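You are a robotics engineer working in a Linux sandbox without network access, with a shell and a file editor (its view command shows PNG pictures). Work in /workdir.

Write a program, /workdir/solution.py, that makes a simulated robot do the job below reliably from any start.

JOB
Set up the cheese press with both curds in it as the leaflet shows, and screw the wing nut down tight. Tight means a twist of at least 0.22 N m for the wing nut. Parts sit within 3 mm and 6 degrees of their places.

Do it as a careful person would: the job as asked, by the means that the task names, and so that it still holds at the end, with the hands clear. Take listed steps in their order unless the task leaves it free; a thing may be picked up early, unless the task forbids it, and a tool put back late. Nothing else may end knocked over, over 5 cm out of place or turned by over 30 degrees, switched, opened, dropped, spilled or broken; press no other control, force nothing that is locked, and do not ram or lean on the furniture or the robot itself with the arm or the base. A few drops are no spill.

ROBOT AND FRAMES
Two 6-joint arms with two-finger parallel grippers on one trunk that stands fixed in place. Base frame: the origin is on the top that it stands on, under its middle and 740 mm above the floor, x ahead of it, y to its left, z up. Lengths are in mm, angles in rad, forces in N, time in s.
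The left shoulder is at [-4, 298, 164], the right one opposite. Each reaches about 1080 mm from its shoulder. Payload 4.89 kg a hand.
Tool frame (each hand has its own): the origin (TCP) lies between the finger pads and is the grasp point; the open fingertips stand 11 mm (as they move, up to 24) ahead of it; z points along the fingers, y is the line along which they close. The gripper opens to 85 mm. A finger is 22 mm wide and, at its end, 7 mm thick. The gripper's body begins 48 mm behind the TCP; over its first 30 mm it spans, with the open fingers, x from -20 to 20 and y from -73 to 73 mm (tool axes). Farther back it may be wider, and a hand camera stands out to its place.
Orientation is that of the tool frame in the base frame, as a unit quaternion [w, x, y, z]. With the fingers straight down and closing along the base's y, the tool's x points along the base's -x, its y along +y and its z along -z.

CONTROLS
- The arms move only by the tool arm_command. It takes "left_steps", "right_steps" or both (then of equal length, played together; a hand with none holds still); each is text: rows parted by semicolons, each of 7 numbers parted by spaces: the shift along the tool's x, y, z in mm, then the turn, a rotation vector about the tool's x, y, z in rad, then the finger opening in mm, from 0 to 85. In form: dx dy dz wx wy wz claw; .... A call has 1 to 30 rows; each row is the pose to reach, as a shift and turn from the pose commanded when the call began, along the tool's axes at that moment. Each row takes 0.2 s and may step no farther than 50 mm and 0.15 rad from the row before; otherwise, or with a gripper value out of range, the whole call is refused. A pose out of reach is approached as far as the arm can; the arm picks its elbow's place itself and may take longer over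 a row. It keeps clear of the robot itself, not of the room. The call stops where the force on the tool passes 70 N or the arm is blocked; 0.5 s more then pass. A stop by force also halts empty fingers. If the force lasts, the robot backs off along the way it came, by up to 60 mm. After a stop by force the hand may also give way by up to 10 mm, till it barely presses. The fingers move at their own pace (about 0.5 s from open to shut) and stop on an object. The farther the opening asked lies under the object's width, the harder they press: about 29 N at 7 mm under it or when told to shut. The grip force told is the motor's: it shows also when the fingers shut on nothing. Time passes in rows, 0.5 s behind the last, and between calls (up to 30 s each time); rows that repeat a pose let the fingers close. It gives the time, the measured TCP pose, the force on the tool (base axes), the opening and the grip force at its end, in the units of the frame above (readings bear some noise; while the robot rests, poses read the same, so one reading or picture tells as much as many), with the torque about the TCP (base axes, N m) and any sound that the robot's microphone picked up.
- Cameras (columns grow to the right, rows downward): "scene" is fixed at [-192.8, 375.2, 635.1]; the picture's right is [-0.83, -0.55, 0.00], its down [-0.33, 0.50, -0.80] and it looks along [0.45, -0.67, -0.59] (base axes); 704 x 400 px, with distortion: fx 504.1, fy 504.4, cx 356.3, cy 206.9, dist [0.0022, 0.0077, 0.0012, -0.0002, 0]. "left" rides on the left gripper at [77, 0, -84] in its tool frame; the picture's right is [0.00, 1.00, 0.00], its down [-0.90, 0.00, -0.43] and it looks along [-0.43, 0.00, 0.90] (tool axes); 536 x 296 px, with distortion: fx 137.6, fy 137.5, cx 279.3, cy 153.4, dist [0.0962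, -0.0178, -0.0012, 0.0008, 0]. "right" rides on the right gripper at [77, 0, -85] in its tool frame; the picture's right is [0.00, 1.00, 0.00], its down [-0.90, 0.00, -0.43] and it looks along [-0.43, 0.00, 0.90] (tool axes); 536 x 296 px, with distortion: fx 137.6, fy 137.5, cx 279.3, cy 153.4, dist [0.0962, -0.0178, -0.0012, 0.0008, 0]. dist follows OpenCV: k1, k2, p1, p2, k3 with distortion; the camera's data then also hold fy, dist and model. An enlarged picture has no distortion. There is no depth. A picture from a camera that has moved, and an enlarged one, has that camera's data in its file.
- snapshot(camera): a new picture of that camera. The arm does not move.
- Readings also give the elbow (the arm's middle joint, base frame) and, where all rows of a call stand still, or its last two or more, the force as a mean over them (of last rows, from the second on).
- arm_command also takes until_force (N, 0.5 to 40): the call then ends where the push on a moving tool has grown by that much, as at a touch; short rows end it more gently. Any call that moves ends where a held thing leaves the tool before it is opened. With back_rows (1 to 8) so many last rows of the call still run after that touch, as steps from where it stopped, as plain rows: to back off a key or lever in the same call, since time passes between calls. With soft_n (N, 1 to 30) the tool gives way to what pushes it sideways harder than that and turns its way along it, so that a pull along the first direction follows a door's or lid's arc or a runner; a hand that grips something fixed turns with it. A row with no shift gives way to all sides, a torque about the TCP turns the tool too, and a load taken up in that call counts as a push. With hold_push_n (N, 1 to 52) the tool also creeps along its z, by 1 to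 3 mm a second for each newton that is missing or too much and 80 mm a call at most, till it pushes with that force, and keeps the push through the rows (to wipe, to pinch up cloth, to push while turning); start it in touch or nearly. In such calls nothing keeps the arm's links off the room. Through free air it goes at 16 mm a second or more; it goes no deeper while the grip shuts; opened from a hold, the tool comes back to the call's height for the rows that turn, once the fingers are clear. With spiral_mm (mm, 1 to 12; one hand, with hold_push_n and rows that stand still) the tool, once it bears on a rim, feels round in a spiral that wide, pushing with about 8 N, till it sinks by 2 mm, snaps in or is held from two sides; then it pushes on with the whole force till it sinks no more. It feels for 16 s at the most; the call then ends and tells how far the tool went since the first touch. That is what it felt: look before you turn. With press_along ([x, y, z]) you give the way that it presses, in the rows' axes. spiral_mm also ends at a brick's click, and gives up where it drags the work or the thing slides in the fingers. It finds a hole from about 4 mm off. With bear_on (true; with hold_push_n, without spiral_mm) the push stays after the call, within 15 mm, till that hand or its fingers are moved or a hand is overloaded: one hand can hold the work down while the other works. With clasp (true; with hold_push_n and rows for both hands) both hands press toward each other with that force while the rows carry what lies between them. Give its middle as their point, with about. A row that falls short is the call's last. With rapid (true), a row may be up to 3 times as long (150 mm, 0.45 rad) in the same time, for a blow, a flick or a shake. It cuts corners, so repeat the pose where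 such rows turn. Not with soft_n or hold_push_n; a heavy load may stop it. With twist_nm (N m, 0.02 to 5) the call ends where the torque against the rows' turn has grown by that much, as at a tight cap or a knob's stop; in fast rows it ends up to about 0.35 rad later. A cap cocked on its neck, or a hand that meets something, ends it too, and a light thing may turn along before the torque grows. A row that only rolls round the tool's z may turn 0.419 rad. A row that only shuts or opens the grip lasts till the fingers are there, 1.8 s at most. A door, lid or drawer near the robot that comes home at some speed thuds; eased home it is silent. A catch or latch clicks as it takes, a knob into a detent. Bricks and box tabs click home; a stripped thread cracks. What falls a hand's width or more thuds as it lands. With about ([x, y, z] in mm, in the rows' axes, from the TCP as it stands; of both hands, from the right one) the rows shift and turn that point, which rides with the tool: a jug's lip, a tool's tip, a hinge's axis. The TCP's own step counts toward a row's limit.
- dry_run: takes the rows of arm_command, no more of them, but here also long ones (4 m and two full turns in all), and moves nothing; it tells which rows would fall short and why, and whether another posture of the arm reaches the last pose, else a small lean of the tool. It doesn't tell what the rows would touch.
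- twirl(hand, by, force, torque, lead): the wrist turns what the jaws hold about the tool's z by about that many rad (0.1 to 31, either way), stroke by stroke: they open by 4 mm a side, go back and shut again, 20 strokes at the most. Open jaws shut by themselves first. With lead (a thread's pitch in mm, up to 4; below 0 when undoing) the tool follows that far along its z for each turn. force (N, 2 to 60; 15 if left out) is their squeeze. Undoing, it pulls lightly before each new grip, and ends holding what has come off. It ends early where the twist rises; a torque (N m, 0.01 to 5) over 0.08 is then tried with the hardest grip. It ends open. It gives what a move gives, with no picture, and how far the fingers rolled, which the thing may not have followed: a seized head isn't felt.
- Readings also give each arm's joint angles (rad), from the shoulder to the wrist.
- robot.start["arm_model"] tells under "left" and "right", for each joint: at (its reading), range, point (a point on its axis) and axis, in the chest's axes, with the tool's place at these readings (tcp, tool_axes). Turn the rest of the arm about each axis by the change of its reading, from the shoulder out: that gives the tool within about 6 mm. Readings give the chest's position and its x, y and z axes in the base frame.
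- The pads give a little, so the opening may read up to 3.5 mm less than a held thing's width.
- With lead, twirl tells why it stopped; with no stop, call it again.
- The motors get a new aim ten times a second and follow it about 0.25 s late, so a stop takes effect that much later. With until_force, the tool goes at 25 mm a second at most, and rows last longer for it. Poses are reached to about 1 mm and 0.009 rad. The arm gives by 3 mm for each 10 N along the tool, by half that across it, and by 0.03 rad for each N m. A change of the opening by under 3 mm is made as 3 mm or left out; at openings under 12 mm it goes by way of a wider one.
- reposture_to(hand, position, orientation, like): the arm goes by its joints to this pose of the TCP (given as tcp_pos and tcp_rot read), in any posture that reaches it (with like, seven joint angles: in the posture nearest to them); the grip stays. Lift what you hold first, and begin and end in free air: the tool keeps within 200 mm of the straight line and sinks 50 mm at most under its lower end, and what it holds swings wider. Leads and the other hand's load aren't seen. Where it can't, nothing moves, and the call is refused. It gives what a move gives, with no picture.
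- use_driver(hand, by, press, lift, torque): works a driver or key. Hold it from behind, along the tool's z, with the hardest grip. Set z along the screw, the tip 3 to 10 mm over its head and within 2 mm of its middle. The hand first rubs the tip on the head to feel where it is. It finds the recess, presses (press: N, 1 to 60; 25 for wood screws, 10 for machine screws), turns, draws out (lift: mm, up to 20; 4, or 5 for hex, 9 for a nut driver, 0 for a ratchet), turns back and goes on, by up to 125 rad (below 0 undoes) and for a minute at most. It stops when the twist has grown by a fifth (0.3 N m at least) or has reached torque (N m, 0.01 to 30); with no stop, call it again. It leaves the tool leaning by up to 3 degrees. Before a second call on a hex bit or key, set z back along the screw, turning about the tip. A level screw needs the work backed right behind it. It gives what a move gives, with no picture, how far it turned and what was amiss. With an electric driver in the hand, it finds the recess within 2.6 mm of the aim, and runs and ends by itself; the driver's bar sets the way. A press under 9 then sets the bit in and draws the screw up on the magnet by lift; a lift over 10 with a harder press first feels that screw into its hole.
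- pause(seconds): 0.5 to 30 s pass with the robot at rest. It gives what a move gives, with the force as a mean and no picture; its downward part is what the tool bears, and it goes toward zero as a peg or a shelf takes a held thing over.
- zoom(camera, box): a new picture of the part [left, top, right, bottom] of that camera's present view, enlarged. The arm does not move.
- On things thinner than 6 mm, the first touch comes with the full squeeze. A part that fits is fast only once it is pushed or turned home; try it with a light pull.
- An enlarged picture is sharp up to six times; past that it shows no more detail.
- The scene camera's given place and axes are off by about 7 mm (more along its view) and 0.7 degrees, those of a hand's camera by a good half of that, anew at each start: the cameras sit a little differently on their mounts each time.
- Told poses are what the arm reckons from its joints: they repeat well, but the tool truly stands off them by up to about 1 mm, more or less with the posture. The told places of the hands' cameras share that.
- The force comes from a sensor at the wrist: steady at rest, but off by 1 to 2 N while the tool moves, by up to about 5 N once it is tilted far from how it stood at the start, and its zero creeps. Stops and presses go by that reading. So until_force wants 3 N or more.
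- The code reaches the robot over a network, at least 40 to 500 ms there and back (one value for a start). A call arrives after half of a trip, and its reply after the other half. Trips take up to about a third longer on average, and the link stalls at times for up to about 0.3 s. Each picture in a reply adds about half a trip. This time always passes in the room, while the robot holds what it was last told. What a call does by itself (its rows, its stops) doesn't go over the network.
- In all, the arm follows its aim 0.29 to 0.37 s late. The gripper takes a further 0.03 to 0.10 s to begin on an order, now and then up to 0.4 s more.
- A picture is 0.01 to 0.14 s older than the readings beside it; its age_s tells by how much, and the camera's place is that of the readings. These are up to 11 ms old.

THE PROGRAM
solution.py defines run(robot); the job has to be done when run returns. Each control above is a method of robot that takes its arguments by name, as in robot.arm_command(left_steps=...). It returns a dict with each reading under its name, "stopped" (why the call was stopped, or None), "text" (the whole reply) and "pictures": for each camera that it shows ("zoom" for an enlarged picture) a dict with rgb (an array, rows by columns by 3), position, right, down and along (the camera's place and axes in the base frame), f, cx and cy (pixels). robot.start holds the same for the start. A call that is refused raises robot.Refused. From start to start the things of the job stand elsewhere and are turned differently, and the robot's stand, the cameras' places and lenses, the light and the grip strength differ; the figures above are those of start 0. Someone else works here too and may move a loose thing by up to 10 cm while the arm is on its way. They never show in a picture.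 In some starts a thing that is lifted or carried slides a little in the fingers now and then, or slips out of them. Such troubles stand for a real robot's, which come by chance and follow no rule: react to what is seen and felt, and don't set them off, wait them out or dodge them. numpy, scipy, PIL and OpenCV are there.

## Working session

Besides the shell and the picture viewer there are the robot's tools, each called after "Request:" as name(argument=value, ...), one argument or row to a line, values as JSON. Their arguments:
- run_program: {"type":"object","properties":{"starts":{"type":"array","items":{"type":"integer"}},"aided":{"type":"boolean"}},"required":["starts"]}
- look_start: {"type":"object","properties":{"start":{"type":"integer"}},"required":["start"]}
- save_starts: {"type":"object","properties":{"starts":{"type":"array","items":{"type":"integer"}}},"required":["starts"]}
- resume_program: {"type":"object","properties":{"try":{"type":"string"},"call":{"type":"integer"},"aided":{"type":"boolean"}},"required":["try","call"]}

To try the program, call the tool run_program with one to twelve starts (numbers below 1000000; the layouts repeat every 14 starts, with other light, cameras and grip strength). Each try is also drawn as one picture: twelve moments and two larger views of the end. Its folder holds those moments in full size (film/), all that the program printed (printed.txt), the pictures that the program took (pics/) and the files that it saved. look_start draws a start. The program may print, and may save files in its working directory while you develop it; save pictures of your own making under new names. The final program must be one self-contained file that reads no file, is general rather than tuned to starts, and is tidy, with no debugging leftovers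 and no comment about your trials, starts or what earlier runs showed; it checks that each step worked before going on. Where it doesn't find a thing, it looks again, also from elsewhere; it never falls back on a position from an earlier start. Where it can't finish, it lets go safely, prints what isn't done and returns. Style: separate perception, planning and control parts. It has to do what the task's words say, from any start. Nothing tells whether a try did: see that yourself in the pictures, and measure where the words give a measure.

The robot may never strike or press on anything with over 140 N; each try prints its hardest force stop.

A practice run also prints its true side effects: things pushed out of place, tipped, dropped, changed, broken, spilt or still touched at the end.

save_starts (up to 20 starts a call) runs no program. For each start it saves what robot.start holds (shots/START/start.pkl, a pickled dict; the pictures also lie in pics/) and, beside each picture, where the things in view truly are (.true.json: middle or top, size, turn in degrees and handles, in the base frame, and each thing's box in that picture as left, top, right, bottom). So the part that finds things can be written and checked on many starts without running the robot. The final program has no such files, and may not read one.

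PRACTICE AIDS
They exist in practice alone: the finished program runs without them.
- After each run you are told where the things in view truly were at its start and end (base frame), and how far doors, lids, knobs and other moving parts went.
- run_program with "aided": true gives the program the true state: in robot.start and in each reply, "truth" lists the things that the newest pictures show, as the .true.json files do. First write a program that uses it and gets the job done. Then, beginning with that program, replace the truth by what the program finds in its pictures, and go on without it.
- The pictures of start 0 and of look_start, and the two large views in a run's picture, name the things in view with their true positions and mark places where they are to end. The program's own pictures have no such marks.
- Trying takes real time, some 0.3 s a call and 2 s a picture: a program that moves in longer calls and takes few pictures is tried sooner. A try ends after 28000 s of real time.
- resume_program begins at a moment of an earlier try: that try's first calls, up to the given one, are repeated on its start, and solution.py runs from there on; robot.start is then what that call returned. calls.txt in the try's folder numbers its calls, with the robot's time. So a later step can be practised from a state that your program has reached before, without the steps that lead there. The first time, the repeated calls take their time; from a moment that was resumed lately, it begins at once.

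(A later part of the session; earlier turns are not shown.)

```bash
cd /workdir; cat src/s2b_plan.py
```

```text
CAMERA = shift(77, 0, -84.5) @ turn(-Y * np.arcsin(0.43)) @ turn(Z * PI / 2)   # roughly, in the tool frame
HAND_SKIN = gripper(OPEN)[1].surface(25.0)
ARM_BERTH = 22.0   # the robot keeps its arms this much farther from each other than from the mast
LOW = 45.0   # up to this height the pictures overstate what lies about


class Space:
    """Tells how much room the right arm has among a set of things.

    table is the corners of the table's top, and balks are tool poses that the arm has failed to reach.
    lenience narrows the wider margins.
    """

    def __init__(self, arm, fixtures, table, solid_points, low_points, balks, lenience=0.0):
        self.arm, self.fixtures, self.table, self.solid, self.low = arm, fixtures, table, solid_points, low_points
        self.balks = balks
        self.least = -lenience * np.array([0, 1, 0, 1, 1, 1, 0])
        self.tall = solid_points[solid_points[:, 2] > 70][::3]

    def floor_plan(self, level=-np.inf):
        """A function that tells how far points lie, seen from above, from all that is higher than level."""
        things = np.vstack([self.solid, self.low])
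        tree = cKDTree(things[things[:, 2] > level, :2])
        return lambda points: tree.query(points[..., :2])[0]

    def inland(self, point):
        """How far a point lies within the part of the table where the hand works well."""
        x, y = point[:2]
        reach, behind_mast = length([x, y] - self.arm.foot[:2]), 120 + 0.4 * max(y, 0) - x
        return min(cv2.pointPolygonTest(self.table, (x, y), True) - 70, np.hypot(x, y) - 190,
                   reach - 270, 700 - reach, -behind_mast)

    def spare(self, tool, opening, load=None, joint_room=JOINT_ROOM):
        """The room beyond the least that is allowed: all but the last entry have to be above zero.

        load is a held part, with its pose in the tool frame. The last entry is for low clutter.
        """
        joints = self.arm.solve(tool, joint_room)
        if joints is None:
            return np.full(8, -100.0)
        back, (tips, body, _) = inverse(tool), gripper(round(opening))

        def gap(solid, points, frame=back):
            local = frame[:3, :3] @ points.T + frame[:3, 3:]
            low, high = np.array(solid.bounds)[..., None]
            near = ((local > low - 30) & (local < high + 30)).all(axis=0)
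            return solid.distance(local.T[near]).min(initial=30)

        links, skin = self.arm.capsules(joints), apply(tool, HAND_SKIN)
        centres, radii = beads(links[4:])
        wrist = radii >= 40
        own = min(capsule_distance(skin, links[:3]).min(),
                  (capsule_distance(centres[wrist], links[:3]) - radii[wrist]).min())
        every, every_radii = beads(links[2:], 40)
        fixed = min(capsule_distance(skin, self.fixtures).min(),
                    (capsule_distance(every, self.fixtures) - every_radii).min() - 15)
        reach = min(capsule_distance(self.tall, links[4:]).min(initial=99), (centres[:, 2] - radii).min() - LOW)
        floor = min(apply(tool, tips.corners)[:, 2].min() + 1.5 * length(tool[:2, 2]) - 0.7, skin[:, 2].min() - 8)
        carried, low = 30.0, min(gap(tips, self.low), gap(body, self.low))
        if load:
            pose, cloud = tool @ load.pose, apply(tool, load.cloud[::7])
            carried = min(gap(load.shape.solid, self.solid, inverse(pose)), cloud[:, 2].min(),
                          capsule_distance(cloud, np.vstack([links[:3], self.fixtures])).min())
            low = min(low, gap(load.shape.solid, self.low, inverse(pose)))
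        return np.array([gap(tips, self.solid) - 0.8, gap(body, self.solid) - 4.5, floor, reach - 12,
                         own - 33, fixed - 15, carried, low])

    def discomfort(self, tools, opening):
        """A cost for standing at all these poses; infinite where one of them isn't allowed."""
        cost = 0.0
        for tool in tools:
            spare = self.spare(tool, opening)
            if (spare[:-1] < self.least).any():
                return np.inf
            shunned = sum(4 * np.exp(-(separation(tool, balk) / 100) ** 2) for balk in self.balks)
            cost = max(cost, np.exp(-spare / 10).clip(0, 3).sum() + 0.03 * self.arm.solve(tool)[5] ** 2 + shunned)
        return cost

    def route(self, start, goal, opening, load=None):
        """Legs from start to goal, each a list of poses, no higher than they need to be; None if there is no way."""
        ends = [(tool, self.spare(tool, opening, load, -JOINT_ROOM)) for tool in (start, goal)]
        if ends[1][1][:-1].min() < -3.5 or self.arm.solve(start, -JOINT_ROOM) is None:
            return None

        def roomy(tool, margin):
            """Whether there is the margin, or close to one of the ends at least the room that there is at that end."""
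            needs = [np.minimum([15, 15, 15, 10, 0, 10, 15, 15], margin)]
            for end, spare in ends:
                gap = flat_gap(end, tool)
                needs.append(np.maximum(spare + 0.01 * margin * gap, np.minimum(spare + 0.15 * gap, 0)) - 1)
            return (self.spare(tool, opening, load, -JOINT_ROOM) >= np.min(needs, axis=0)).all()

        def raised(tool, height, aside):
            """The pose at that height, moved away from the arm's foot and the mast if it is near them."""
            offsets = (tool[:3, 3] - [self.arm.foot, np.zeros(3)]) * [1, 1, 0]
            away = unit((offsets / length(offsets)[:, None] ** 4).sum(axis=0)) * (length(offsets).min() < 330)
            return shift(*away * aside + Z * max(height - tool[2, 3], 0)) @ tool

        def rise(a, b):
            count = int(length(a[:3, 3] - b[:3, 3]) / 15) + 1
            return [between(a, b, k / count) for k in range(1, count + 1)]

        lowest = min(start[2, 3], goal[2, 3])
        if flat_gap(start, goal) > 130:   # things may have been moved since they were seen
            hang = max((tool[2, 3] - apply(tool, load.cloud)[:, 2].min() for tool in (start, goal) if load), default=0)
            lowest = max(lowest, MOULD.height + 12 + hang if load else ROD_TOP + 50)
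        heights = np.arange(lowest, max(lowest + 1, 430), 30)
        for margin, aside, height in itertools.product((15, 4, 0.5), (0, 70, 180), heights):
            a, b = raised(start, height, aside), raised(goal, height, aside)
            legs = [rise(start, a), self.arm.sweep(a, b), rise(b, goal)]
            if legs[1] and all(roomy(tool, margin) for tool in [*legs[1][::3], *itertools.chain(*legs)]):
                return legs
        return None


@dataclass
class Hold:
    """A way to hold a part: the point between the pads, and how far the fingertips reach past it.

    With a heading of zero the fingers close along the part's y. aside moves them along their own width.
    roll is how far the part is apt to turn about its own axis between the pads.
    """
    width: float
    opening: float
    point: tuple
    bite: float
    cost: float = 0.0
    aside: float = 0.0
    heading: float = 0.0
    roll: float = 0.006

    def tool(self, tilt):
        """The tool's pose in the part's frame."""
        return tool_down(self.point, self.heading, tilt) @ shift(self.aside, 0, self.bite - finger_reach(self.width))


HOLDS = {
    PAN: [Hold(2, 15, (x, y, z), 2.4, cost) for y in (-41, 41)
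          for x, z, cost in ((13.6, 12.4, 0), (-13.6, 12.4, 0), (30, 13, 3), (-30, 13, 4))],
    MOULD: [Hold(65, OPEN, (0, 0, 52), 10)],
    CURD: [Hold(55, 76, (0, 0, 35), 5), Hold(55, 76, (0, 0, 24), 8, 6)],
    FOLLOWER: [Hold(22, 44, (0, 0, 34), 10), Hold(22, 44, (0, 0, 32), 5, 3)],
    BAR: [Hold(30, 52, (x, 0, z), bite, cost + shallow) for z, bite, shallow in ((9, 6, 0), (11, 3, 2))
          for x, cost in ((0, 0), (28, 1), (-28, 2))],
    SPRING: [Hold(19, 40, (0, 0, 18), 8), Hold(19, 40, (0, 0, 18), 3, 1), Hold(19, 40, (0, 0, 15), 0, 2)],
    WASHER: [Hold(28, 46, (0, 0, 2), 3.5), Hold(28, 46, (0, 0, 2), 1.1, 1)],
    NUT: [Hold(18, 36, (0, 0, 6), 3.3, roll=0.15), Hold(18, 36, (0, 0, 9), 2, 1, roll=0.15)],
}
# For righting a part. A nut is held by its wing tips, by a slanting hand with the pads' corners.
RIGHTING_HOLDS = {
    MOULD: [*HOLDS[MOULD], Hold(65, OPEN, (0, 0, 14), 10, 2)],
    NUT: [Hold(43, 58, (0, 0, 14.5), bite, cost, aside) for aside, bite, cost in ((0, 4, 0), (7.5, 3.5, 1), (-7.5, 3.5, 1))],
}
SAFE_LEAN = {MOULD: 0.65, CURD: 0.6, FOLLOWER: 0.7, NUT: 0.62}   # from here a part falls back on its foot
TILTS = (0.0, 0.25, -0.25, 0.45, -0.45, 0.65, -0.65, 0.8, -0.8, -0.95)
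# With the steep tilts a tipped part can still be stood on its edge; with the carrying ones it is only moved.
STEEP_TILTS = dict.fromkeys(HOLDS, (1.25, 1.4, -1.4, -1.57)) | {SPRING: (1.25, -1.4)}
CARRYING_TILTS = (1.57, -1.57, -1.25, 2.0, -2.0, 2.4, -2.4)
PUSHING_TILTS = (*TILTS[:7], 0.12, -0.12)
STEEPEST = {PAN: 0.25, NUT: 0.45}   # these parts are not seated by a hand that tilts more
STANDOFF = 45.0
SHOVE = 35         # how far the press may be drawn from its place
WING_ROOM = 60.0   # the opening at which the fingers pass round the nut's wings


@dataclass(eq=False)
class Seat:
    """Where a part belongs on the press. The heights are those of its underside."""
    shape: Shape
    offset: float   # along the board, from the rod
    level: float    # when it is home
    entry: float    # where it first meets what guides it

    def home(self, press):
        return press @ shift(self.offset, 0, self.level)


@dataclass
class Grasp:
    hold: Hold
    part: np.ndarray   # the part's pose, in the guise that tool refers to
    tool: np.ndarray   # the tool's pose in the part's frame
    cost: float
    direct: bool = False   # whether the part can be seated as it is then held

    @property
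    def opening(self):
        return self.hold.opening

    @property
    def tools(self):
        return [self.part @ self.tool]


@dataclass
class Push:
    """A stroke of the fingertips, for a part that can't be gripped as it lies."""
    opening: float
    part: np.ndarray      # the part's pose before
    outcome: np.ndarray   # and after
    tools: list
    cost: float
    width: float = 0.0    # if given, the fingers close lightly on the part, which is so wide
    force: float = 5.0    # N: a greater one means that something is in the way


def backed(tool, distance):
    return tool @ shift(z=-distance)


def from_above(tool):
    """Whether the hand comes from above, with its fingers closing about level."""
    return abs(tool[2, 1]) < 0.25 and tool[2, 2] < -0.3


def holds_for(part):
    """The ways to hold a part as it rests now, the last ones for a tight spot."""
    holds = HOLDS[part.shape]
    if part.tipped and part.shape in RIGHTING_HOLDS:
        level = np.arctan2(part.pose[2, 1], part.pose[2, 0]) if part.shape.period else 0.0
        holds = [replace(hold, heading=level) for hold in RIGHTING_HOLDS[part.shape]]
    return holds + [replace(hold, opening=hold.width + 7, cost=hold.cost + 3) for hold in holds if part.shape is not PAN]


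def touches(tool, opening, points):
    local = apply(inverse(tool), points)
    return min(solid.distance(local).min() for solid in gripper(round(opening))) < 0.5


def cheapest(plans):
    return min((plan for plan in plans if plan and np.isfinite(plan.cost)), key=lambda plan: plan.cost, default=None)


def way_to_take(space, part, hold, tilt):
    """The roomiest grasp with that hold and tilt, or None."""
    grip = hold.tool(tilt)
    if touches(grip, hold.opening, part.shape.cloud):
        return None
    best = Grasp(hold, part.pose, grip, np.inf)
    for pose in part.shape.guises(part.pose):
        tool = pose @ grip
        if from_above(tool):
            cost = space.discomfort([tool, backed(tool, STANDOFF)], hold.opening)
            cost += hold.cost + 2 * abs(tilt) + 2 * (1 + tool[2, 2]) + 3 * abs(tool[2, 1])
            if cost < best.cost and (space.spare(tool, hold.width)[[0, 2]] > [-1, 0]).all():
                best = Grasp(hold, pose, grip, cost)
    return best if np.isfinite(best.cost) else None


def ways_to_take(space, part, tilts=TILTS):
    return filter(None, (way_to_take(space, part, hold, tilt) for tilt in tilts for hold in holds_for(part)))


def can_take(space, part):
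    return any(ways_to_take(space, part, TILTS + STEEP_TILTS[part.shape] + CARRYING_TILTS))


def release_pose(shape, target, grip, rim, opening):
    """Where the tool lets go: with the part at the target, or higher if the fingers would meet a rim."""
    tool = target @ grip
    tips = apply(tool, gripper(round(opening))[0].corners)[:, 2].min()
    return shift(z=max(rim + 1.5 - tips, 0) if shape is CURD else 0) @ tool


def way_to_set(space, shape, target, entry, hold, grip, any_yaw=False):
    """The cost and the guise of the target in which the hand has most room all the way down."""
    best, opening = (np.inf, None), min(hold.opening, hold.width + 12)
    for pose in [target @ turn(Z * k * PI / 8) for k in range(16)] if any_yaw else shape.guises(target):
        if from_above(pose @ grip):
            tool = release_pose(shape, pose, grip, entry, hold.width)
            top = shift(z=entry + 10 - target[2, 3]) @ pose @ grip
            cost = space.discomfort([tool, between(tool, top, 0.5), top, shift(z=30) @ tool], opening)
            if cost < best[0]:
                best = cost, pose
    return best


def screwed(pose, axis, angle):
    """The pose after a clockwise turn by that angle down the thread, which stands at axis."""
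    return shift(z=-PITCH * angle / (2 * PI)) @ axis @ turn(-Z * angle) @ inverse(axis) @ pose


def way_to_screw(space, poses, grip):
    """Of the nut's poses, the one from which the hand turns it farthest and with most room, and that angle."""
    best = np.inf, None, 0.0
    for pose in poses:
        cost, wrist = 0.0, None
        for angle in np.linspace(0, PI, 9):
            tool = screwed(pose @ grip, pose, angle)
            cost = max(cost, space.discomfort([tool], WING_ROOM))
            if not np.isfinite(cost) or (angle and space.arm.solve(tool)[5] < wrist):
                break
            wrist = space.arm.solve(tool)[5]
            if angle and cost - 3 * angle < best[0]:
                best = cost - 3 * angle, pose, angle
    return best[1:]


def is_home(shape, pose, home):
    """Whether a measured pose is the home pose, with a margin for the measure's error."""
    error = min((inverse(home) @ guise for guise in shape.guises(pose)), key=lambda e: length(rotation_of(e)))
    middle = Z * shape.height / 2
    x, y, z = apply(error, middle) - middle
    play = 5.0 if shape in (CURD, FOLLOWER, SPRING) else 2.5   # a wall or the rod keeps these in place
    return np.hypot(x, y) < play and -4.5 < z < 2.2 and lean_of(error) < 0.085 and (
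        shape not in (PAN, BAR) or abs(yaw_of(error)) < 0.06)


def choose_grasp(space, part, seat, press):
    """The best grasp for a loose part, if possible one that also serves to seat it; None if there is none."""
    shape, direct, indirect = part.shape, [], []
    for tilt, hold in itertools.product(TILTS, holds_for(part)):
        if any(grasp.cost < hold.cost + 2 * abs(tilt) + 1 for grasp in direct):
            continue
        grasp = way_to_take(space, part, hold, tilt)
        indirect.append(grasp)
        if grasp and not (abs(tilt) > STEEPEST.get(shape, PI) or part.tipped and shape in (CURD, NUT)):
            cost, _ = way_to_set(space, shape, seat.home(press), seat.entry, hold, grasp.tool, shape is NUT)
            direct.append(replace(grasp, cost=grasp.cost + cost / 2, direct=True))
    return (cheapest(direct) or cheapest(indirect) or cheapest(ways_to_take(space, part, STEEP_TILTS[shape]))
            or cheapest(ways_to_take(space, part, CARRYING_TILTS)))


def way_to_push(space, part, bearing, path, outcome, opening=8.0, edge=11.0, quarters=(0, 2), asides=(0,)):
    """The roomiest stroke in which an edge of the fingertips follows a path, or None.

    The path's poses count from under the part's middle, with x toward bearing. The edge lies that
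    far ahead of the fingers' middle. quarters are the turns of the hand that will do, asides its shifts.
    """
    frame, pushes = placed([*part.middle[:2], part.underside], bearing), []
    for heading, tilt, aside in itertools.product(np.array(quarters) * PI / 2, PUSHING_TILTS, asides):
        tips = edge * np.array([np.cos(heading), np.sin(heading)])
        hand = tool_down([0, aside, 0], heading, tilt) @ shift(*tips, -finger_reach(opening))
        tools = [frame @ pose @ hand for pose in path]
        if not touches(tools[0], opening, part.cloud):
            cost = space.discomfort([*tools, backed(tools[0], STANDOFF), backed(tools[-1], STANDOFF)], opening)
            cost += max(PI - lean_of(tool) for tool in tools) + abs(aside) / 4
            pushes.append(Push(opening, part.pose, outcome, tools, cost))
    return cheapest(pushes)


def way_to_flatten(space, nut):
    """A nut that lies on its hub rolls out of a grip: press both its wings down on the table."""
    bearing = np.arctan2(nut.pose[1, 2], nut.pose[0, 2])
    outcome = shift(*6 * nut.pose[:2, 2]) @ kindred_stances(nut)[0]
    return way_to_push(space, nut, bearing, [shift(3.5, 0, 24), shift(12.2, 0, 2.5)], outcome, 28, -11)


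def way_to_roll(space, curd):
    """A lying curd swings in a gentle grip: raise one end till it falls on the other, with what turn there is room for."""
    for angle, sign in itertools.product((PI / 3, PI / 6, 0), (1, -1)):
        way = sign * curd.pose[:2, 2]
        path = [shift(-12, 0, 24 + 18 * share) @ turn(Y * angle * share) for share in np.linspace(0, 1, 5)]
        outcome = shift(*curd.middle[:2] + 14 * way, curd.underside)
        push = way_to_push(space, curd, np.arctan2(way[1], way[0]), path, outcome, 70, 0)
        if push:
            return replace(push, width=HOLDS[CURD][0].width)
    return None


def way_to_rake(space, part):
    """A straight stroke that brings a part out of a tight spot, if possible to where it is handy; or None."""
    room, cloud = space.floor_plan(part.underside + 3), part.cloud[::5]

    def openness(point):
        return room(point + ring(40, 0, count=8)[0]).clip(0, 130).mean() + min(space.inland(point), 0)

    def stroke(bearing, distance, outcome):
        back = ((cloud - part.middle) @ turn(Z * bearing)[:3, 0]).min()
        path = [shift(back + ahead, 0, 8) for ahead in (-9, distance / 3, 2 * distance / 3, distance, distance - 5)]
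        return way_to_push(space, part, bearing, path, outcome, quarters=range(4), asides=(0, 6, -6))

    options = []
    for bearing in np.arange(0, 2 * PI, PI / 16):
        way = turn(Z * bearing)[:3, 0]
        for distance in itertools.takewhile(lambda d: room(cloud + d * way).min() > 3.6, range(30, 160, 30)):
            gain = openness(part.middle + distance * way) - openness(part.middle) - distance / 16
            options.append((gain, bearing, distance, Part(part.shape, shift(*distance * way) @ part.pose)))
    options.sort(key=lambda option: -option[0])
    for picky, (gain, bearing, distance, moved) in itertools.product((True, False), options):
        push = (is_handy(space, moved) if picky else gain > 3) and stroke(bearing, distance, moved.pose)
        if push:
            return push
    return None


def way_to_shove(space, around, pan, part):
    """A stroke inside the pan's long wall that draws the whole press away from a part, or None.

    around is the room among all things but the press.
    """
    bearing = yaw_of(pan.pose) - np.sign(apply(inverse(pan.pose), part.middle)[1]) * PI / 2
    room, way = around.floor_plan(), turn(Z * bearing)[:3, 0]
    board = apply(pan.pose, PRESS.cloud)
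    free = list(itertools.takewhile(lambda d: room(board + d * way).min() > 4, range(15, SHOVE + 1, 5)))
    if not free:
        return None
    path = [shift(ahead, 0, 10) for ahead in (34.5, 37 + free[-1] / 2, 37 + free[-1], 34 + free[-1])]
    push = way_to_push(space, pan, bearing, path, shift(*free[-1] * way) @ pan.pose, opening=0.0)
    return push and replace(push, force=20.0)


def choose_plan(space, part, seat, press):
    """The next thing to do to a loose part: a Grasp, a Push, or None if the hand can't get at it."""
    if part.shape is NUT and part.tipped and lean_of(part.pose) < 1.85:
        return way_to_flatten(space, part) or way_to_rake(space, part)
    roll = part.shape is CURD and part.tipped and way_to_roll(space, part)
    return roll or choose_grasp(space, part, seat, press) or way_to_rake(space, part)


def vantages(space, tool, opening, load, target, screens, through=False):
    """Two poses near tool and turned like it that together show best where the target is.

    With through, the second one is tool itself.
    """
    level = turn(Z * yaw_of(tool))[:3, :3]
    offsets = [level @ step for step in itertools.product((0, -70, -35, 35, 70), (0, -75, 75), (0, 35, 70))]
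    poses, knowledge = [], []
    for offset in offsets:
        pose = shift(*offset) @ tool
        if offset.any() and min(space.spare(shift(z=z) @ pose, opening, load)[:-1].min() for z in (0, 60)) < 5:
            continue
        camera = pose @ CAMERA
        points = apply(target.pose, target.shape.outline(apply(inverse(target.pose), camera[:3, 3]))[0])
        local = apply(inverse(camera), points)
        own = [(gripper(round(opening))[2], pose)] + ([(load.shape.solid, pose @ load.pose)] if load else [])
        seen = (abs(local[:, :2]) < [1.3, 0.85] * local[:, 2:]).all(axis=1)
        seen &= ~hidden(points, camera[:3, 3], [*own, *screens], 2.0)
        ray = target.middle - camera[:3, 3]
        poses.append(pose)
        knowledge.append(seen.mean() ** 2 * (np.eye(3) - np.outer(unit(ray), unit(ray))) * (200 / length(ray)) ** 2)

    def doubt(pair):
        a, b = pair
        spread = np.diag(np.linalg.inv(knowledge[a] + knowledge[b] + 0.01 * np.eye(3))) @ [1, 1, 0.4]
        return np.log(spread) + (flat_gap(poses[a], poses[b]) + 1.5 * length((poses[b] - tool)[:3, 3])) / 600

    pairs = itertools.product(range(len(poses)), range(1 if through else len(poses)))
    return [poses[k] for k in min(pairs, key=doubt)]


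def ways_to_rest(part, grip):
    """How a held part may be put on the table, the best way first, each with the yaws that are worth trying.

    It stands upright; or it leans so little that it rights itself; or it lies, the nearer to upright the better.
    """
    shape = part.shape
    yield np.eye(4), shape.period or 0.1
    slant = min(SAFE_LEAN.get(shape, 0.38), PI - lean_of(grip))
    leans = [turn(side * grip[:3, 1] * slant) for side in (-1, 1)]
    halfway = [pose for pose in stances(shape)[1:2] if lean_of(pose) < lean_of(part.pose) - 0.3]
    for pose in (min(leans, key=lambda lean: (lean @ grip)[2, 2]), *halfway, part.pose):
        tipped = Part(shape, pose)
        yield shift(*-tipped.middle[:2], -tipped.underside) @ pose, 2 * PI


def settled(shape, pose):
    """The part as it comes to rest when it is let go on the table in that pose."""
    if not Part(shape, pose).tipped:
        foot = min(pose, shape.upended(pose), key=lambda end: end[2, 3])
        pose = placed(foot[:3, 3], yaw_of(foot))
    return Part(shape, shift(z=-Part(shape, pose).underside) @ pose)


def is_handy(space, part):
    """Whether an upright part can be taken in a plain way, or a lying one be righted even if it turns a little."""
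    if not part.tipped:
        return any(way_to_take(space, part, hold, 0.0) for hold in holds_for(part) if hold.cost <= 1)
    turned = (Part(part.shape, spun(part, angle)) for angle in (0, 0.4, -0.4))
    return all(any(ways_to_take(space, each, STEEP_TILTS[part.shape] + TILTS)) for each in turned)


def free_spot(space, part, hold, grip, press):
    """A pose just over the bare table where the hand can let go of a held part, if possible to take it again well."""
    shape, room = part.shape, space.floor_plan()
    spots = np.array([(x, y, 2.5) for x in range(120, 500, 20) for y in range(-480, 200, 20)])
    spots = spots[[space.inland(spot) > 0 for spot in spots]]
    detour = length(spots - part.pose[:3, 3]) + length(spots - press[:3, 3])
    best = spots[np.argsort(detour / 40 - room(spots).clip(0, shape.radius + 50))[:60]]
    for picky, (stance, period), spot in itertools.product((True, False), ways_to_rest(part, grip), best):
        drop = max(-apply(stance @ grip, gripper(round(hold.width))[0].corners)[:, 2].min() - 1, 0)
        for yaw in np.arange(0, period, PI / 6):
            pose = placed(spot + drop * Z, yaw) @ stance
            if room(apply(pose, shape.cloud)).min() > 12 and (drop < 3 or not picky):
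                _, pose = way_to_set(space, shape, pose, pose[2, 3], hold, grip)
                if pose is not None and (not picky or is_handy(space, settled(shape, pose))):
                    return pose
    return None


def feelers(spacing, rings):
    """Level shifts at which to try for a hole: none at first, then rings round that place."""
    return np.vstack([np.zeros(3), *(ring(k * spacing, 0, count=6 * k)[0] for k in range(1, rings + 1))])
```

```bash
cd /workdir; cat src/s3_control.py; cat src/s2a_arm.py
```

```text
# ======================================================================================
# CONTROL
# ======================================================================================

SERVO_ERROR = np.diag([0.5, 0.5, 0.5, 0.003, 0.003, 0.003]) ** 2   # of a reached pose's shift and turn


class Trouble(Exception):
    """A step did not go as it should; it may be tried again."""


class Slipped(Trouble):
    """The held part left the fingers."""


def nearest_on(path, pose):
    """The stretch of the path that passes nearest to the pose, and the nearest pose on it."""
    candidates = []
    for a, b in zip(path, path[1:]):
        row, reached = (np.r_[step[:3, 3], 150 * rotation_of(step)] for step in (inverse(a) @ b, inverse(a) @ pose))
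        candidates.append(between(a, b, np.clip(row @ reached / (row @ row + 1e-9), 0, 1)))
    return min(enumerate(candidates), key=lambda candidate: separation(candidate[1], pose))


def paced(start, leg, step):
    """Poses along the leg, at most step mm apart, that begin and end gently."""
    path = [start, *leg]
    sizes = [max(length(b[:3, 3] - a[:3, 3]) / step, length(rotation_of(inverse(a) @ b)) / 0.13, 1e-6)
             for a, b in zip(path, path[1:])]
    marks = np.r_[0, np.cumsum(sizes)]
    if marks[-1] < 0.005:
        return []
    strides = np.r_[0.5, np.ones(int(np.ceil(marks[-1])) - 1), 0.5] if step > 5 else np.ones(int(np.ceil(marks[-1])))
    poses = []
    for mark in np.cumsum(strides) / strides.sum() * marks[-1]:
        k = min(np.searchsorted(marks, mark), len(sizes))
        poses.append(between(path[k - 1], path[k], (mark - marks[k - 1]) / sizes[k - 1]))
    return poses


class Hand:
    """One of the robot's hands. Rows count from its commanded pose, so it keeps track of that as aim."""

    def __init__(self, robot, side):
        self.robot, self.side = robot, side
        self.lens = robot.start["pictures"][side]
        self.note(robot.start)
        self.reset_aim()
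        self.opening = min(self.width, OPEN)
        self.holding = self.firm = False
        self.balks = []   # the goals of moves that did not get through
        self.camera = inverse(self.pose) @ camera_pose(self.lens)

    def note(self, reply):
        def reading(name):
            return np.array(reply[f"{self.side}_{name}"], float)

        w, x, y, z = reading("tcp_rot")
        self.pose = shift(*reading("tcp_pos")) @ turn(Rotation.from_quat([x, y, z, w]).as_rotvec())
        self.joints = reading("joint angles")[[0, 1, 3, 4, 5, 6]]
        self.width, self.squeeze = float(reading("grip_width")), float(reading("grip_force"))
        self.force, self.torque = reading("force"), reading("wrist_torque")

    def reset_aim(self):
        """Take the measured pose for the commanded one. doubt is the aim's covariance about the point pivot."""
        self.aim, self.pivot, self.doubt = self.pose, self.pose[:3, 3], 4 * SERVO_ERROR

    def correct_aim(self):
        """Weigh the aim against the pose at which the hand came to rest, as a Kalman filter does."""
        lever = np.eye(6)
        lever[:3, 3:] = np.cross(self.aim[:3, 3] - self.pivot, np.eye(3))
        doubt = lever @ self.doubt @ lever.T + SERVO_ERROR / 16
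        gain = doubt @ np.linalg.inv(doubt + SERVO_ERROR)
        change = gain @ np.r_[(self.pose - self.aim)[:3, 3], rotation_of(self.pose @ inverse(self.aim))]
        self.pivot, self.doubt = self.aim[:3, 3] + change[:3], doubt - gain @ doubt
        self.aim = shift(*self.pivot) @ turn(change[3:]) @ shift(*-self.aim[:3, 3]) @ self.aim

    def rows(self, poses):
        steps = [inverse(self.aim) @ pose for pose in poses]
        text = ";".join(" ".join(f"{v:.5f}" for v in (*s[:3, 3], *rotation_of(s), self.opening)) for s in steps)
        return {f"{self.side}_steps": text}

    def play(self, poses, **options):
        """Run through the poses, a row each. Returns why the robot stopped early, or None."""
        while poses:
            swept = np.cumsum([length(rotation_of(inverse(a) @ b)) for a, b in zip([self.aim, *poses], poses)])
            count = int(np.clip((swept < PI + 0.003).sum(), 1, 30))
            start, rows, poses = self.aim, poses[:count], poses[count:]
            reply = self.robot.arm_command(**self.rows(rows), **options)
            self.note(reply)
            stop = reply["stopped"]
            row, self.aim = nearest_on([start, *rows], self.pose) if stop else (count, rows[-1])
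            allowance = 6 + 0.6 * length(self.force) + 0.01 * length(self.aim[:3, 3] - self.pivot)
            if "now the measured" in (stop or "") or separation(self.aim, self.pose) > allowance:
                self.reset_aim()
                stop = stop or "the arm fell short"
            if self.holding and self.firm and (self.squeeze < 0.7 or self.width < 1.2):
                self.holding = False
                raise Slipped("the part slipped out of the fingers")
            if stop and "left the tool" in stop:   # a light grip sets this off too; a picture will tell
                rest = [*rows[row:], *poses]
                poses = [*paced(self.aim, rest[:1], 20.0), *rest[1:]]
            elif stop:
                return stop
        return None

    def move(self, *legs, step=40.0):
        """Move through free air along the legs and come to rest. If the arm is held up, it goes back a little."""
        path = [self.aim]
        for leg in legs:
            path += paced(path[-1], leg, step)
        if len(path) == 1:
            return
        stop = self.play([*path[1:], path[-1], path[-1]])
        if stop:
            self.balks.append(path[-1])
            row, _ = nearest_on(path, self.pose)
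            self.play(paced(self.aim, path[row::-1][:3], 15.0))
            raise Trouble(f"the arm did not get through ({stop})")
        self.correct_aim()

    def feel(self, leg, speed, force=4.0):
        """Go along the leg at that speed (mm/s) until something is touched. True if it was."""
        return bool(self.play([*paced(self.aim, leg, speed * 0.2), leg[-1]], until_force=force))

    def set_fingers(self, opening):
        self.opening = float(np.clip(opening, 0, OPEN))
        self.play([self.aim, self.aim])

    def grip(self, width):
        """Close on a thing of that width. True if it is held."""
        self.set_fingers(width - 8)
        self.holding = self.firm = max(width - 3.6, 1.4) < self.width < width + 2.5 and self.squeeze > 8
        return self.holding

    def cradle(self, width):
        """Close on a soft thing just enough to carry it, well short of a dent. True if that was done.

        So light a grip hardly shows in the readings; only a picture tells whether it holds.
        """
        for _ in range(4):
            self.set_fingers(width - 5.3)
            if self.width < width - 3.7:
                self.holding, self.firm = True, False
                break
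            self.set_fingers(width + 2)
        return self.holding

    def release(self, opening):
        self.holding = False
        self.set_fingers(opening)

    def picture(self, points=None):
        """An enlarged picture that shows these points; without them, all that lies clear of the fingers."""
        height, width = self.lens["rgb"].shape[:2]
        centre = np.array([self.lens["cx"], self.lens["cy"]])
        if points is None:
            box = [centre[0] - 0.27 * width, 0, centre[0] + 0.27 * width, 0.54 * height]
        else:
            local = apply(inverse(self.pose @ self.camera), points)
            flat = (local[:, :2] / np.maximum(local[:, 2:], 10)).clip(-1.8, 1.8)
            square = (flat ** 2).sum(axis=1, keepdims=True).clip(0, 3.5)
            k1, k2 = self.lens["dist"][:2]
            pixels = centre + self.lens["f"] * flat * (1 + k1 * square + k2 * square ** 2)
            low, high = pixels.min(axis=0), pixels.max(axis=0)
            size = np.array([width, height])
            half = size / 2 * np.clip(((high - low + 12) / size).max(), 1 / 6, 1)
            middle = np.clip((low + high) / 2, half, size - half)
            box = [*(middle - half), *(middle + half)]
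        picture = self.robot.zoom(camera=self.side, box=[int(round(v)) for v in box])["pictures"]["zoom"]
        self.pose = camera_pose(picture) @ inverse(self.camera)
        return picture


# ======================================================================================
# PLANNING
# ======================================================================================

# The mast between the arms, as capsules: two end points and a radius.
MAST = np.array([(0, 0, 0, 0, 0, 60, 52), (-70, 0, 108, 66, 0, 108, 28), (5, 0, 105, -170, 0, 890, 22)], float)
JOINT_ROOM = 0.06   # a planned pose keeps this far from each joint's limit


def capsule_distance(points, capsules):
    """How far each point lies outside the nearest capsule."""
    start, end, radius = np.split(capsules[..., None], [3, 6], axis=1)
    axis, offset = end - start, points.T.copy() - start
    share = np.clip((offset * axis).sum(axis=1, keepdims=True) / (axis * axis).sum(axis=1, keepdims=True), 0, 1)
    return (np.linalg.norm(offset - share * axis, axis=1) - radius[:, 0]).min(axis=0)


def beads(capsules, spacing=25.0):
    """Centres and radii of balls that fill the capsules."""
    centres = [np.linspace(c[:3], c[3:6], int(length(c[3:6] - c[:3]) / spacing) + 2) for c in capsules]
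    return np.vstack(centres), np.concatenate([np.full(len(p), c[6]) for p, c in zip(centres, capsules)])


class Arm:
    """Kinematics of one arm with the elbow up and the wrist reaching outward."""

    def __init__(self, start, hand):
        chain = start["arm_model"][hand]
        joints = np.array(chain["point"])[[0, 1, 3, 4, 5, 6]]
        self.limits = np.array(chain["range"])[[0, 1, 3, 4, 5, 6]]
        self.mirror = np.diag([1.0, 1.0 if hand == "right" else -1.0, 1.0, 1.0])
        self.foot = joints[0] + start["chest position"]
        across = np.array(chain["axis"][1])
        reach = [length(np.cross(b - a, across)) for a, b in zip(joints[1:3], joints[2:4])]
        self.upper, self.fore = reach
        self.side = abs((joints[4] - joints[0]) @ across)
        self.knuckle = abs((joints[5] - joints[4]) @ chain["axis"][5])
        self.hand = abs((chain["tcp"] - joints[4]) @ chain["axis"][6])

    def frames(self, joints):
        """Poses of the shoulder, the elbow, the two wrist joints and the tool."""
        swing, lift, bend, pitch, roll, twist = joints
        shoulder = turn(Z * swing)
        elbow = shoulder @ turn(Y * lift) @ shift(z=self.upper)
        wrist = elbow @ turn(Y * bend) @ shift(z=self.fore) @ turn(-Y * pitch)
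        centre = wrist @ shift(self.knuckle, self.side)
        tool = centre @ turn(X * (PI / 2 - roll)) @ turn(Y * PI) @ turn(Z * twist) @ shift(z=self.hand)
        return [shift(*self.foot) @ self.mirror @ frame @ self.mirror
                for frame in (shoulder, elbow, wrist, centre, tool)]

    def tool(self, joints):
        return self.frames(joints)[-1]

    def solve(self, tool, room=JOINT_ROOM):
        """The joint angles for a tool pose, or None where it isn't reached with that much room in each joint."""
        tool = self.mirror @ shift(*-self.foot) @ tool @ self.mirror
        centre = tool[:3, 3] - self.hand * tool[:3, 2]
        if length(centre[:2]) < self.side + 20:
            return None
        swing = np.arctan2(centre[1], centre[0]) - np.arcsin(self.side / length(centre[:2]))
        tool = turn(-Z * swing) @ tool
        approach = tool[:3, 2]
        dip = np.arctan2(-approach[0], -approach[2])
        roll = np.arccos(np.clip(approach[1], -1, 1))
        twist = yaw_of(inverse(turn(Y * dip) @ turn(X * (PI / 2 - roll)) @ turn(Y * PI)) @ tool)
        wrist = tool[:3, 3] - self.hand * approach - self.knuckle * turn(Y * dip)[:3, 0]
        cosine = (wrist[0] ** 2 + wrist[2] ** 2 - self.upper ** 2 - self.fore ** 2) / (2 * self.upper * self.fore)
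        if abs(cosine) > 0.97:
            return None
        bend = np.arccos(cosine)
        lift = np.arctan2(wrist[0], wrist[2]) - np.arctan2(self.fore * np.sin(bend), self.upper + self.fore * cosine)
        joints = np.array([swing, lift, bend, lift + bend - dip, roll, twist])
        inside = (joints > self.limits[:, 0] + room) & (joints < self.limits[:, 1] - room)
        return joints if inside.all() and 0.35 < roll < PI - 0.35 else None

    def sweep(self, start, goal):
        """Poses from start to goal: a straight line if it is short, else by the joints. None if out of reach."""
        first, last = self.solve(start, -JOINT_ROOM), self.solve(goal, 0.0)
        if first is None or last is None:
            return None
        count = int(max(length((goal - start)[:3, 3]) / 25, abs(last - first).max() / 0.15)) + 1
        if count <= 7 and length(rotation_of(inverse(start) @ goal)) < 0.5:
            return [between(start, goal, k / count) for k in range(1, count + 1)]
        return [self.tool(first + (last - first) * k / count) for k in range(1, count)] + [goal]

    def capsules(self, joints):
        """The links: the first four up to the elbow, the last three the wrist."""
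        shoulder, elbow, wrist, centre, tool = self.frames(joints)
        inward = Y * self.mirror[1, 1]

        def link(frame, start, other, end, radius):
            return [*apply(frame, start), *apply(other, end), radius]

        return np.array([link(shoulder, -150 * Z, shoulder, 20 * Z, 62),
                         link(shoulder, 38 * inward, shoulder, 158 * inward, 60),
                         link(shoulder, 138 * inward, elbow, 138 * inward, 50),
                         link(elbow, 27 * inward, elbow, 147 * inward, 55),
                         link(elbow, 7 * inward, wrist, 7 * inward, 38),
                         link(wrist, -13 * inward, wrist, 127 * inward, 40),
                         link(wrist, self.side * inward - 10 * X, centre, 10 * X, 40),
                         link(tool, -(self.hand + 20) * Z, tool, -165 * Z, 40)])
```

```bash
cd /workdir; cat src/s0_geometry.py
```

```text
"""Assemble the cheese press as its leaflet shows and screw the wing nut tight.

The right hand does the work and looks with its own camera; the left one stands aside.
Lengths are in mm and angles in rad. A pose is a 4 x 4 matrix in the base frame.

    GEOMETRY    poses and the shapes of the kit and the hand
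    PERCEPTION  finding the parts and fitting their outlines to pictures
    PLANNING    arm kinematics, clearances, grasps and paths
    CONTROL     moving, gripping, feeling and taking pictures
    THE JOB     the leaflet's steps, each with its check
"""
import collections
import contextlib
import copy
import functools
import itertools
from dataclasses import dataclass, field, replace

import cv2
import numpy as np
from scipy import ndimage
from scipy.spatial import cKDTree
from scipy.spatial.transform import Rotation

# ======================================================================================
# GEOMETRY
# ======================================================================================

PI = np.pi
X, Y, Z = np.eye(3)


def shift(x=0.0, y=0.0, z=0.0):
    pose = np.eye(4)
    pose[:3, 3] = x, y, z
    return pose


def turn(rotation_vector):
    pose = np.eye(4)
    pose[:3, :3] = cv2.Rodrigues(np.array(rotation_vector, float))[0]
    return pose


def placed(position, yaw=0.0):
    return shift(*position) @ turn(Z * yaw)


def inverse(pose):
    result = np.eye(4)
    result[:3, :3] = pose[:3, :3].T
    result[:3, 3] = -pose[:3, :3].T @ pose[:3, 3]
    return result


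def apply(pose, points):
    return np.asarray(points, float) @ pose[:3, :3].T + pose[:3, 3]


def rotation_of(pose):
    return Rotation.from_matrix(pose[:3, :3]).as_rotvec()


def yaw_of(pose):
    return np.arctan2(pose[1, 0], pose[0, 0])


def lean_of(pose):
    """The angle between the pose's z and the vertical."""
    return np.arccos(np.clip(pose[2, 2], -1, 1))


def wrapped(angle, period=2 * PI):
    return (angle + period / 2) % period - period / 2


def length(vectors):
    return np.linalg.norm(vectors, axis=-1)


def unit(vectors):
    return vectors / (length(vectors)[..., None] + 1e-12)


def flat_gap(pose, other):
    return length(pose[:2, 3] - other[:2, 3])


def separation(pose, other):
    """How far two poses are apart, a turn counted at 150 mm from its axis."""
    return np.hypot(length((pose - other)[:3, 3]), 150 * length(rotation_of(inverse(pose) @ other)))


def between(start, end, share):
    """The pose at that share of the straight way from start to end."""
    pose = start @ turn(rotation_of(inverse(start) @ end) * share)
    pose[:3, 3] = start[:3, 3] + share * (end[:3, 3] - start[:3, 3])
    return pose


def tool_down(position, heading, tilt=0.0):
    """A hand that points down, with its camera looking toward heading; tilt raises that look."""
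    return placed(position, heading) @ turn(Y * (PI - tilt))


class Solid:
    """A union of boxes (x0, x1, y0, y1, z0, z1) and upright tubes (x, y, bore, radius, z0, z1)."""

    def __init__(self, boxes=(), tubes=()):
        boxes = np.sort(np.array(boxes, float).reshape(-1, 3, 2), axis=2)
        self.low, self.high = boxes[..., 0], boxes[..., 1]
        self.tubes = np.array(tubes, float).reshape(-1, 6)
        around = [[(x - r, x + r), (y - r, y + r), (z0, z1)] for x, y, _, r, z0, z1 in self.tubes]
        self.corners = np.array([corner for box in [*boxes, *around] for corner in itertools.product(*box)])
        self.bounds = self.corners.min(axis=0), self.corners.max(axis=0)

    def distance(self, points):
        """How far each point lies outside; below zero inside."""
        points = points.T.copy()
        boxes = np.maximum(self.low[..., None] - points, points - self.high[..., None])
        x, y, bore, radius, z0, z1 = self.tubes.T[..., None]
        radial = np.hypot(points[0] - x, points[1] - y)
        tubes = np.stack([np.maximum(radial - radius, np.where(bore > 0, bore - radial, -radius)),
                          np.maximum(z0 - points[2], points[2] - z1)], axis=1)
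        return np.vstack([np.linalg.norm(np.maximum(beyond, 0), axis=1) + np.minimum(beyond.max(axis=1), 0)
                          for beyond in (boxes, tubes)]).min(axis=0)

    def hides(self, points, eye, grow):
        """Whether the solid, grown by that much, stands between each point and the eye."""
        points = points[:, None]
        ray = eye - points + 1e-7
        a, b = (self.low - grow - points) / ray, (self.high + grow - points) / ray
        enter, leave = np.minimum(a, b).max(axis=-1), np.maximum(a, b).min(axis=-1)
        hidden = (np.maximum(enter, 0) < np.minimum(leave, 1)).any(axis=1)

        x, y, bore, radius, z0, z1 = self.tubes.T
        a, b = (z0 - grow - points[..., 2]) / ray[..., 2], (z1 + grow - points[..., 2]) / ray[..., 2]
        dx, dy = points[..., 0] - x, points[..., 1] - y
        square = ray[..., 0] ** 2 + ray[..., 1] ** 2
        nearest = -(dx * ray[..., 0] + dy * ray[..., 1]) / square
        miss = (dx ** 2 + dy ** 2) / square - nearest ** 2
        outer = np.sqrt(np.maximum((radius + grow) ** 2 / square - miss, 0))
        inner = np.sqrt(np.maximum(np.where(bore > 0, bore - grow, 0) ** 2 / square - miss, 0))
        enter = np.maximum(np.maximum(np.minimum(a, b), nearest - outer), 0)
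        leave = np.minimum(np.minimum(np.maximum(a, b), nearest + outer), 1)
        through_bore = (nearest - inner <= enter) & (leave <= nearest + inner)
        return hidden | ((enter < leave) & ~through_bore).any(axis=1)

    def surface(self, spacing):
        def span(a, b):
            return np.linspace(a, b, int(np.ceil((b - a) / spacing)) + 1)

        points = []
        for low, high in zip(self.low, self.high):
            grid = np.stack(np.meshgrid(*map(span, low, high)), axis=-1).reshape(-1, 3)
            points.append(grid[((grid == low) | (grid == high)).any(axis=1)])
        for x, y, bore, radius, z0, z1 in self.tubes:
            for r, z in itertools.product(span(bore, radius), span(z0, z1)):
                if r == radius or z in (z0, z1):
                    points.append(ring(r, z, x, y, count=int(2 * PI * r / spacing) + 3)[0])
        return np.vstack(points)


def ring(radius, z, x=0.0, y=0.0, count=None):
    """Points and tangents along a level circle."""
    angle = np.linspace(0, 2 * PI, count or int(np.clip(2.5 * radius, 24, 56)), endpoint=False)
    cos, sin, zero = np.cos(angle), np.sin(angle), np.zeros_like(angle)
    return np.c_[x + radius * cos, y + radius * sin, z + zero], np.c_[-sin, cos, zero]


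def line(start, end, count=None):
    start, end = np.array(start, float), np.array(end, float)
    count = count or int(np.clip(1.6 * np.sqrt(length(end - start)), 3, 24))
    share = (np.arange(count)[:, None] + 0.5) / count
    return start + share * (end - start), np.tile(unit(end - start), (count, 1))


def rectangle(half_x, half_y, z):
    corners = [(half_x, half_y, z), (-half_x, half_y, z), (-half_x, -half_y, z), (half_x, -half_y, z)]
    return [line(corners[k - 1], corners[k]) for k in range(4)]


def block(half_x, half_y, z0, z1):
    uprights = [line((sx * half_x, sy * half_y, z0), (sx * half_x, sy * half_y, z1))
                for sx in (-1, 1) for sy in (-1, 1)]
    return rectangle(half_x, half_y, z0) + rectangle(half_x, half_y, z1) + uprights


class Shape:
    """A part in its own frame: it stands on z = 0 and its long side lies along x.

    edges are its sharp edges, posts its upright cylinders (radius, z0, z1), whose outline depends
    on the eye. It looks the same again after a turn by period; 0 means that it is round. A
    reversible part is the same upside down.
    """

    def __init__(self, name, solid, edges, posts=(), period=0.0, reversible=False):
        self.name, self.solid, self.posts, self.period, self.reversible = name, solid, posts, period, reversible
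        self.points = np.vstack([points for points, _ in edges])
        self.tangents = np.vstack([tangents for _, tangents in edges])
        self.cloud = solid.surface(max(np.ptp(solid.bounds, axis=0).max() / 50, 5.0))
        self.height = self.cloud[:, 2].max()
        self.radius = length(self.cloud[:, :2]).max()
        self.scale = np.ones(3)

    def squeezed(self, width):
        """The same shape, with its outline pressed to that width along y."""
        shape = copy.copy(self)
        shape.scale = np.array([1, width / (2 * self.radius), 1])
        return shape

    def upended(self, pose):
        """The pose with the shape's top and bottom swapped."""
        return pose @ shift(z=self.height) @ turn(Y * PI)

    def guises(self, pose):
        """All poses that put the shape where this one does."""
        if not self.period and lean_of(pose) > 0.02:
            pose = pose @ turn(Z * np.arctan2(pose[2, 1], pose[2, 0]))
        return [end @ turn(Z * spin) for end in (pose, self.upended(pose))[:1 + self.reversible]
                for spin in np.arange(0, 2 * PI - 0.01, self.period or PI / 12)]

    def outline(self, eye):
        """The edge points and their tangents that an eye at that place sees."""
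        edges, eye = [(self.points, self.tangents)], eye / self.scale
        bearing, away = np.arctan2(eye[1], eye[0]), length(eye[:2])
        for radius, z0, z1 in self.posts:
            if away > 1.2 * radius:
                for side in bearing + np.array([-1, 1]) * np.arccos(radius / away):
                    x, y = radius * np.cos(side), radius * np.sin(side)
                    edges.append(line((x, y, z0), (x, y, z1), int(3 * np.sqrt(z1 - z0))))
        points, tangents = (np.vstack(column) for column in zip(*edges))
        seen = ~self.solid.hides(points, eye, -0.12)
        return points[seen] * self.scale, unit(tangents[seen] * self.scale)


def wing_edges():
    profile = [(9, 2.2), (15.3, 5), (21.8, 13.5), (21.2, 19.5), (18.5, 22), (13, 22), (9, 13)]
    return [line((end * x0, side, z0), (end * x1, side, z1))
            for end in (-1, 1) for side in (-2.4, 2.4)
            for (x0, z0), (x1, z1) in zip(profile, profile[1:])]


BOARD_TOP, RAIL_TOP, ROD_TOP, ROD_RADIUS, PITCH = 24.0, 30.0, 180.0, 4.0, 1.25
PAN_FLOOR, MOULD_FLOOR, SEAT_OFFSET, FOLLOWER_SHOULDER = 4.0, 3.0, 52.0, 44.0

PRESS = Shape("press base",
              Solid([(-110, 110, -55, 55, 0, BOARD_TOP), (-70, 70, 43, 51, BOARD_TOP, RAIL_TOP),
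                     (-70, 70, -51, -43, BOARD_TOP, RAIL_TOP)], [(0, 0, 0, ROD_RADIUS, BOARD_TOP, ROD_TOP - 1)]),
              block(110, 55, 0, BOARD_TOP) + [ring(3.05, ROD_TOP)]
              + [line((-70, y, RAIL_TOP), (70, y, RAIL_TOP)) for y in (-51, -43, 43, 51)],
              [(ROD_RADIUS, BOARD_TOP + 8, ROD_TOP - 2)], PI)
ROD_END = Shape("rod", Solid(tubes=[(0, 0, 0, ROD_RADIUS, -40, -1.8), (0, 0, 0, 3.05, -2, 0)]),
                [ring(3.05, 0, count=32), ring(ROD_RADIUS, -1.8, count=32)], [(ROD_RADIUS, -40, -2)])
PAN = Shape("whey pan",
            Solid([(-94, 94, -42, 42, 0, PAN_FLOOR), (-94, 94, 40, 42, 0, 16), (-94, 94, -42, -40, 0, 16),
                   (92, 94, -42, 42, 0, 16), (-94, -92, -42, 42, 0, 16)],
                  [(side * SEAT_OFFSET, 0, 34.5, 36.5, 0, 10) for side in (-1, 1)]),
            block(94, 42, 0, 16) + rectangle(92, 40, 16) + [ring(4.75, PAN_FLOOR, count=32)]
            + [ring(radius, 10, side * SEAT_OFFSET, count=32) for side in (-1, 1) for radius in (34.5, 36.5)],
            period=PI)
MOULD = Shape("cheese mould", Solid(tubes=[(0, 0, 29.5, 32.5, 0, 62), (0, 0, 0, 32.5, 0, MOULD_FLOOR)]),
              [ring(32.5, 62), ring(29.5, 62), ring(32.5, 0)], [(32.5, 0, 62)])
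CURD = Shape("curd", Solid(tubes=[(0, 0, 0, 27.4, 4, 38), (0, 0, 0, 24.4, 0, 42)]),
             [ring(24.4, 42), ring(27.4, 38), ring(27.4, 4), ring(24.4, 0)], [(27.4, 4, 38)], reversible=True)
FOLLOWER = Shape("follower",
                 Solid(tubes=[(0, 0, 0, 28.5, 0, 10), (0, 0, 0, 11, 10, FOLLOWER_SHOULDER),
                              (0, 0, 0, 3.9, FOLLOWER_SHOULDER, 51), (0, 0, 0, 2.3, 51, 54)]),
                 [ring(28.5, 0), ring(28.5, 10), ring(11, 10), ring(11, FOLLOWER_SHOULDER), ring(2.3, 54, count=10)],
                 [(11, 10, FOLLOWER_SHOULDER), (3.9, FOLLOWER_SHOULDER, 50)])
BAR = Shape("crossbar", Solid([(-80, 80, -15, 15, 0, 16)]),
            block(80, 15, 0, 16) + [ring(4.7, 16)] + [ring(5.3, 16, side * SEAT_OFFSET) for side in (-1, 1)],
            period=PI, reversible=True)
SPRING = Shape("spring", Solid(tubes=[(0, 0, 6.2, 9.4, 1, 29), (0, 0, 7.3, 8.3, 0, 30)]),
               [ring(9.4, 29), ring(6.2, 29), ring(9.4, 1), ring(6.2, 1)], [(9.4, 1, 29)], reversible=True)
WASHER = Shape("washer", Solid(tubes=[(0, 0, 4.5, 14, 0, 4)]),
               [ring(14, 4, count=48), ring(4.5, 4), ring(14, 0)], reversible=True)
NUT = Shape("wing nut",
            Solid([(end * x0, end * x1, -2.3, 2.3, z0, z1) for end in (-1, 1)
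                   for x0, x1, z0, z1 in ((8, 15, 5, 13), (13, 21, 13, 21.7), (10.5, 18, 9, 17))],
                  [(0, 0, 4.2, 9, 0, 11)]),
            [ring(9, 11, count=36), ring(4.2, 11), ring(9, 0)] + wing_edges(), [(9, 0, 11)], PI)
PEG_BLOCK = Shape("peg block", Solid([(-50, 50, -22, 22, 0, 10)]), block(50, 22, 0, 10), period=PI)
SLATE = Shape("slate", Solid([(-78, 78, -36, 36, 0, 8)]), block(78, 36, 0, 8), period=PI)
CARD = Shape("leaflet", Solid([(-150, 150, -210, 210, 0, 8)]), rectangle(150, 210, 8), period=PI)

OPEN = 85.0


def finger_reach(opening):
    """How far the fingertips stand ahead of the TCP: they swing on links as they close."""
    return np.sqrt(57.15 ** 2 - (opening / 2 - 4.9) ** 2) - 32.3


@functools.lru_cache(maxsize=None)
def gripper(opening):
    """Solids in the tool frame: the fingertips, the rest of the hand, and what the camera sees of it."""
    half, tip = opening / 2, finger_reach(opening)

    def pairs(*finger):
        return [(-x, x, side * max(half + y0, 0), side * min(half + y1, 73), z0, z1)
                for side in (-1, 1) for x, y0, y1, z0, z1 in finger]

    tips = pairs((11, 0, 7, tip - 38, tip), (7.5, 7, 13, tip - 40, tip - 6))
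    links = pairs((15, 0, 16, tip - 50, tip - 38), (15, 0, 33, tip - 62, tip - 44), (20, -8, 42, -62, tip - 61))
    body = [(-20, 20, -73, 73, -100, -52), (-59, -30, -20, 20, -125, -82),
            (62, 102, -20, 20, -122, -82), (30, 70, -12, 12, -125, -104)]
    return Solid(tips), Solid(links + body, [(0, 0, 0, 39, -160, -98)]), Solid(tips + links + body[:1])


@dataclass(eq=False)
class Part:
    shape: Shape
    pose: np.ndarray
    match: float = 0.0   # the share of its outline that the last pictures showed where it is thought to be

    @property
    def middle(self):
        return apply(self.pose, Z * self.shape.height / 2)

    @property
    def cloud(self):
        return apply(self.pose, self.shape.cloud)

    @property
    def screen(self):
        return self.shape.solid, self.pose

    @property
    def underside(self):
        return self.cloud[:, 2].min()

    @property
    def tipped(self):
        """Whether it lies on its side or stands on its head."""
        return all(pose[2, 2] < 0.75 for pose in (self.pose, self.shape.upended(self.pose))[:1 + self.shape.reversible])
```

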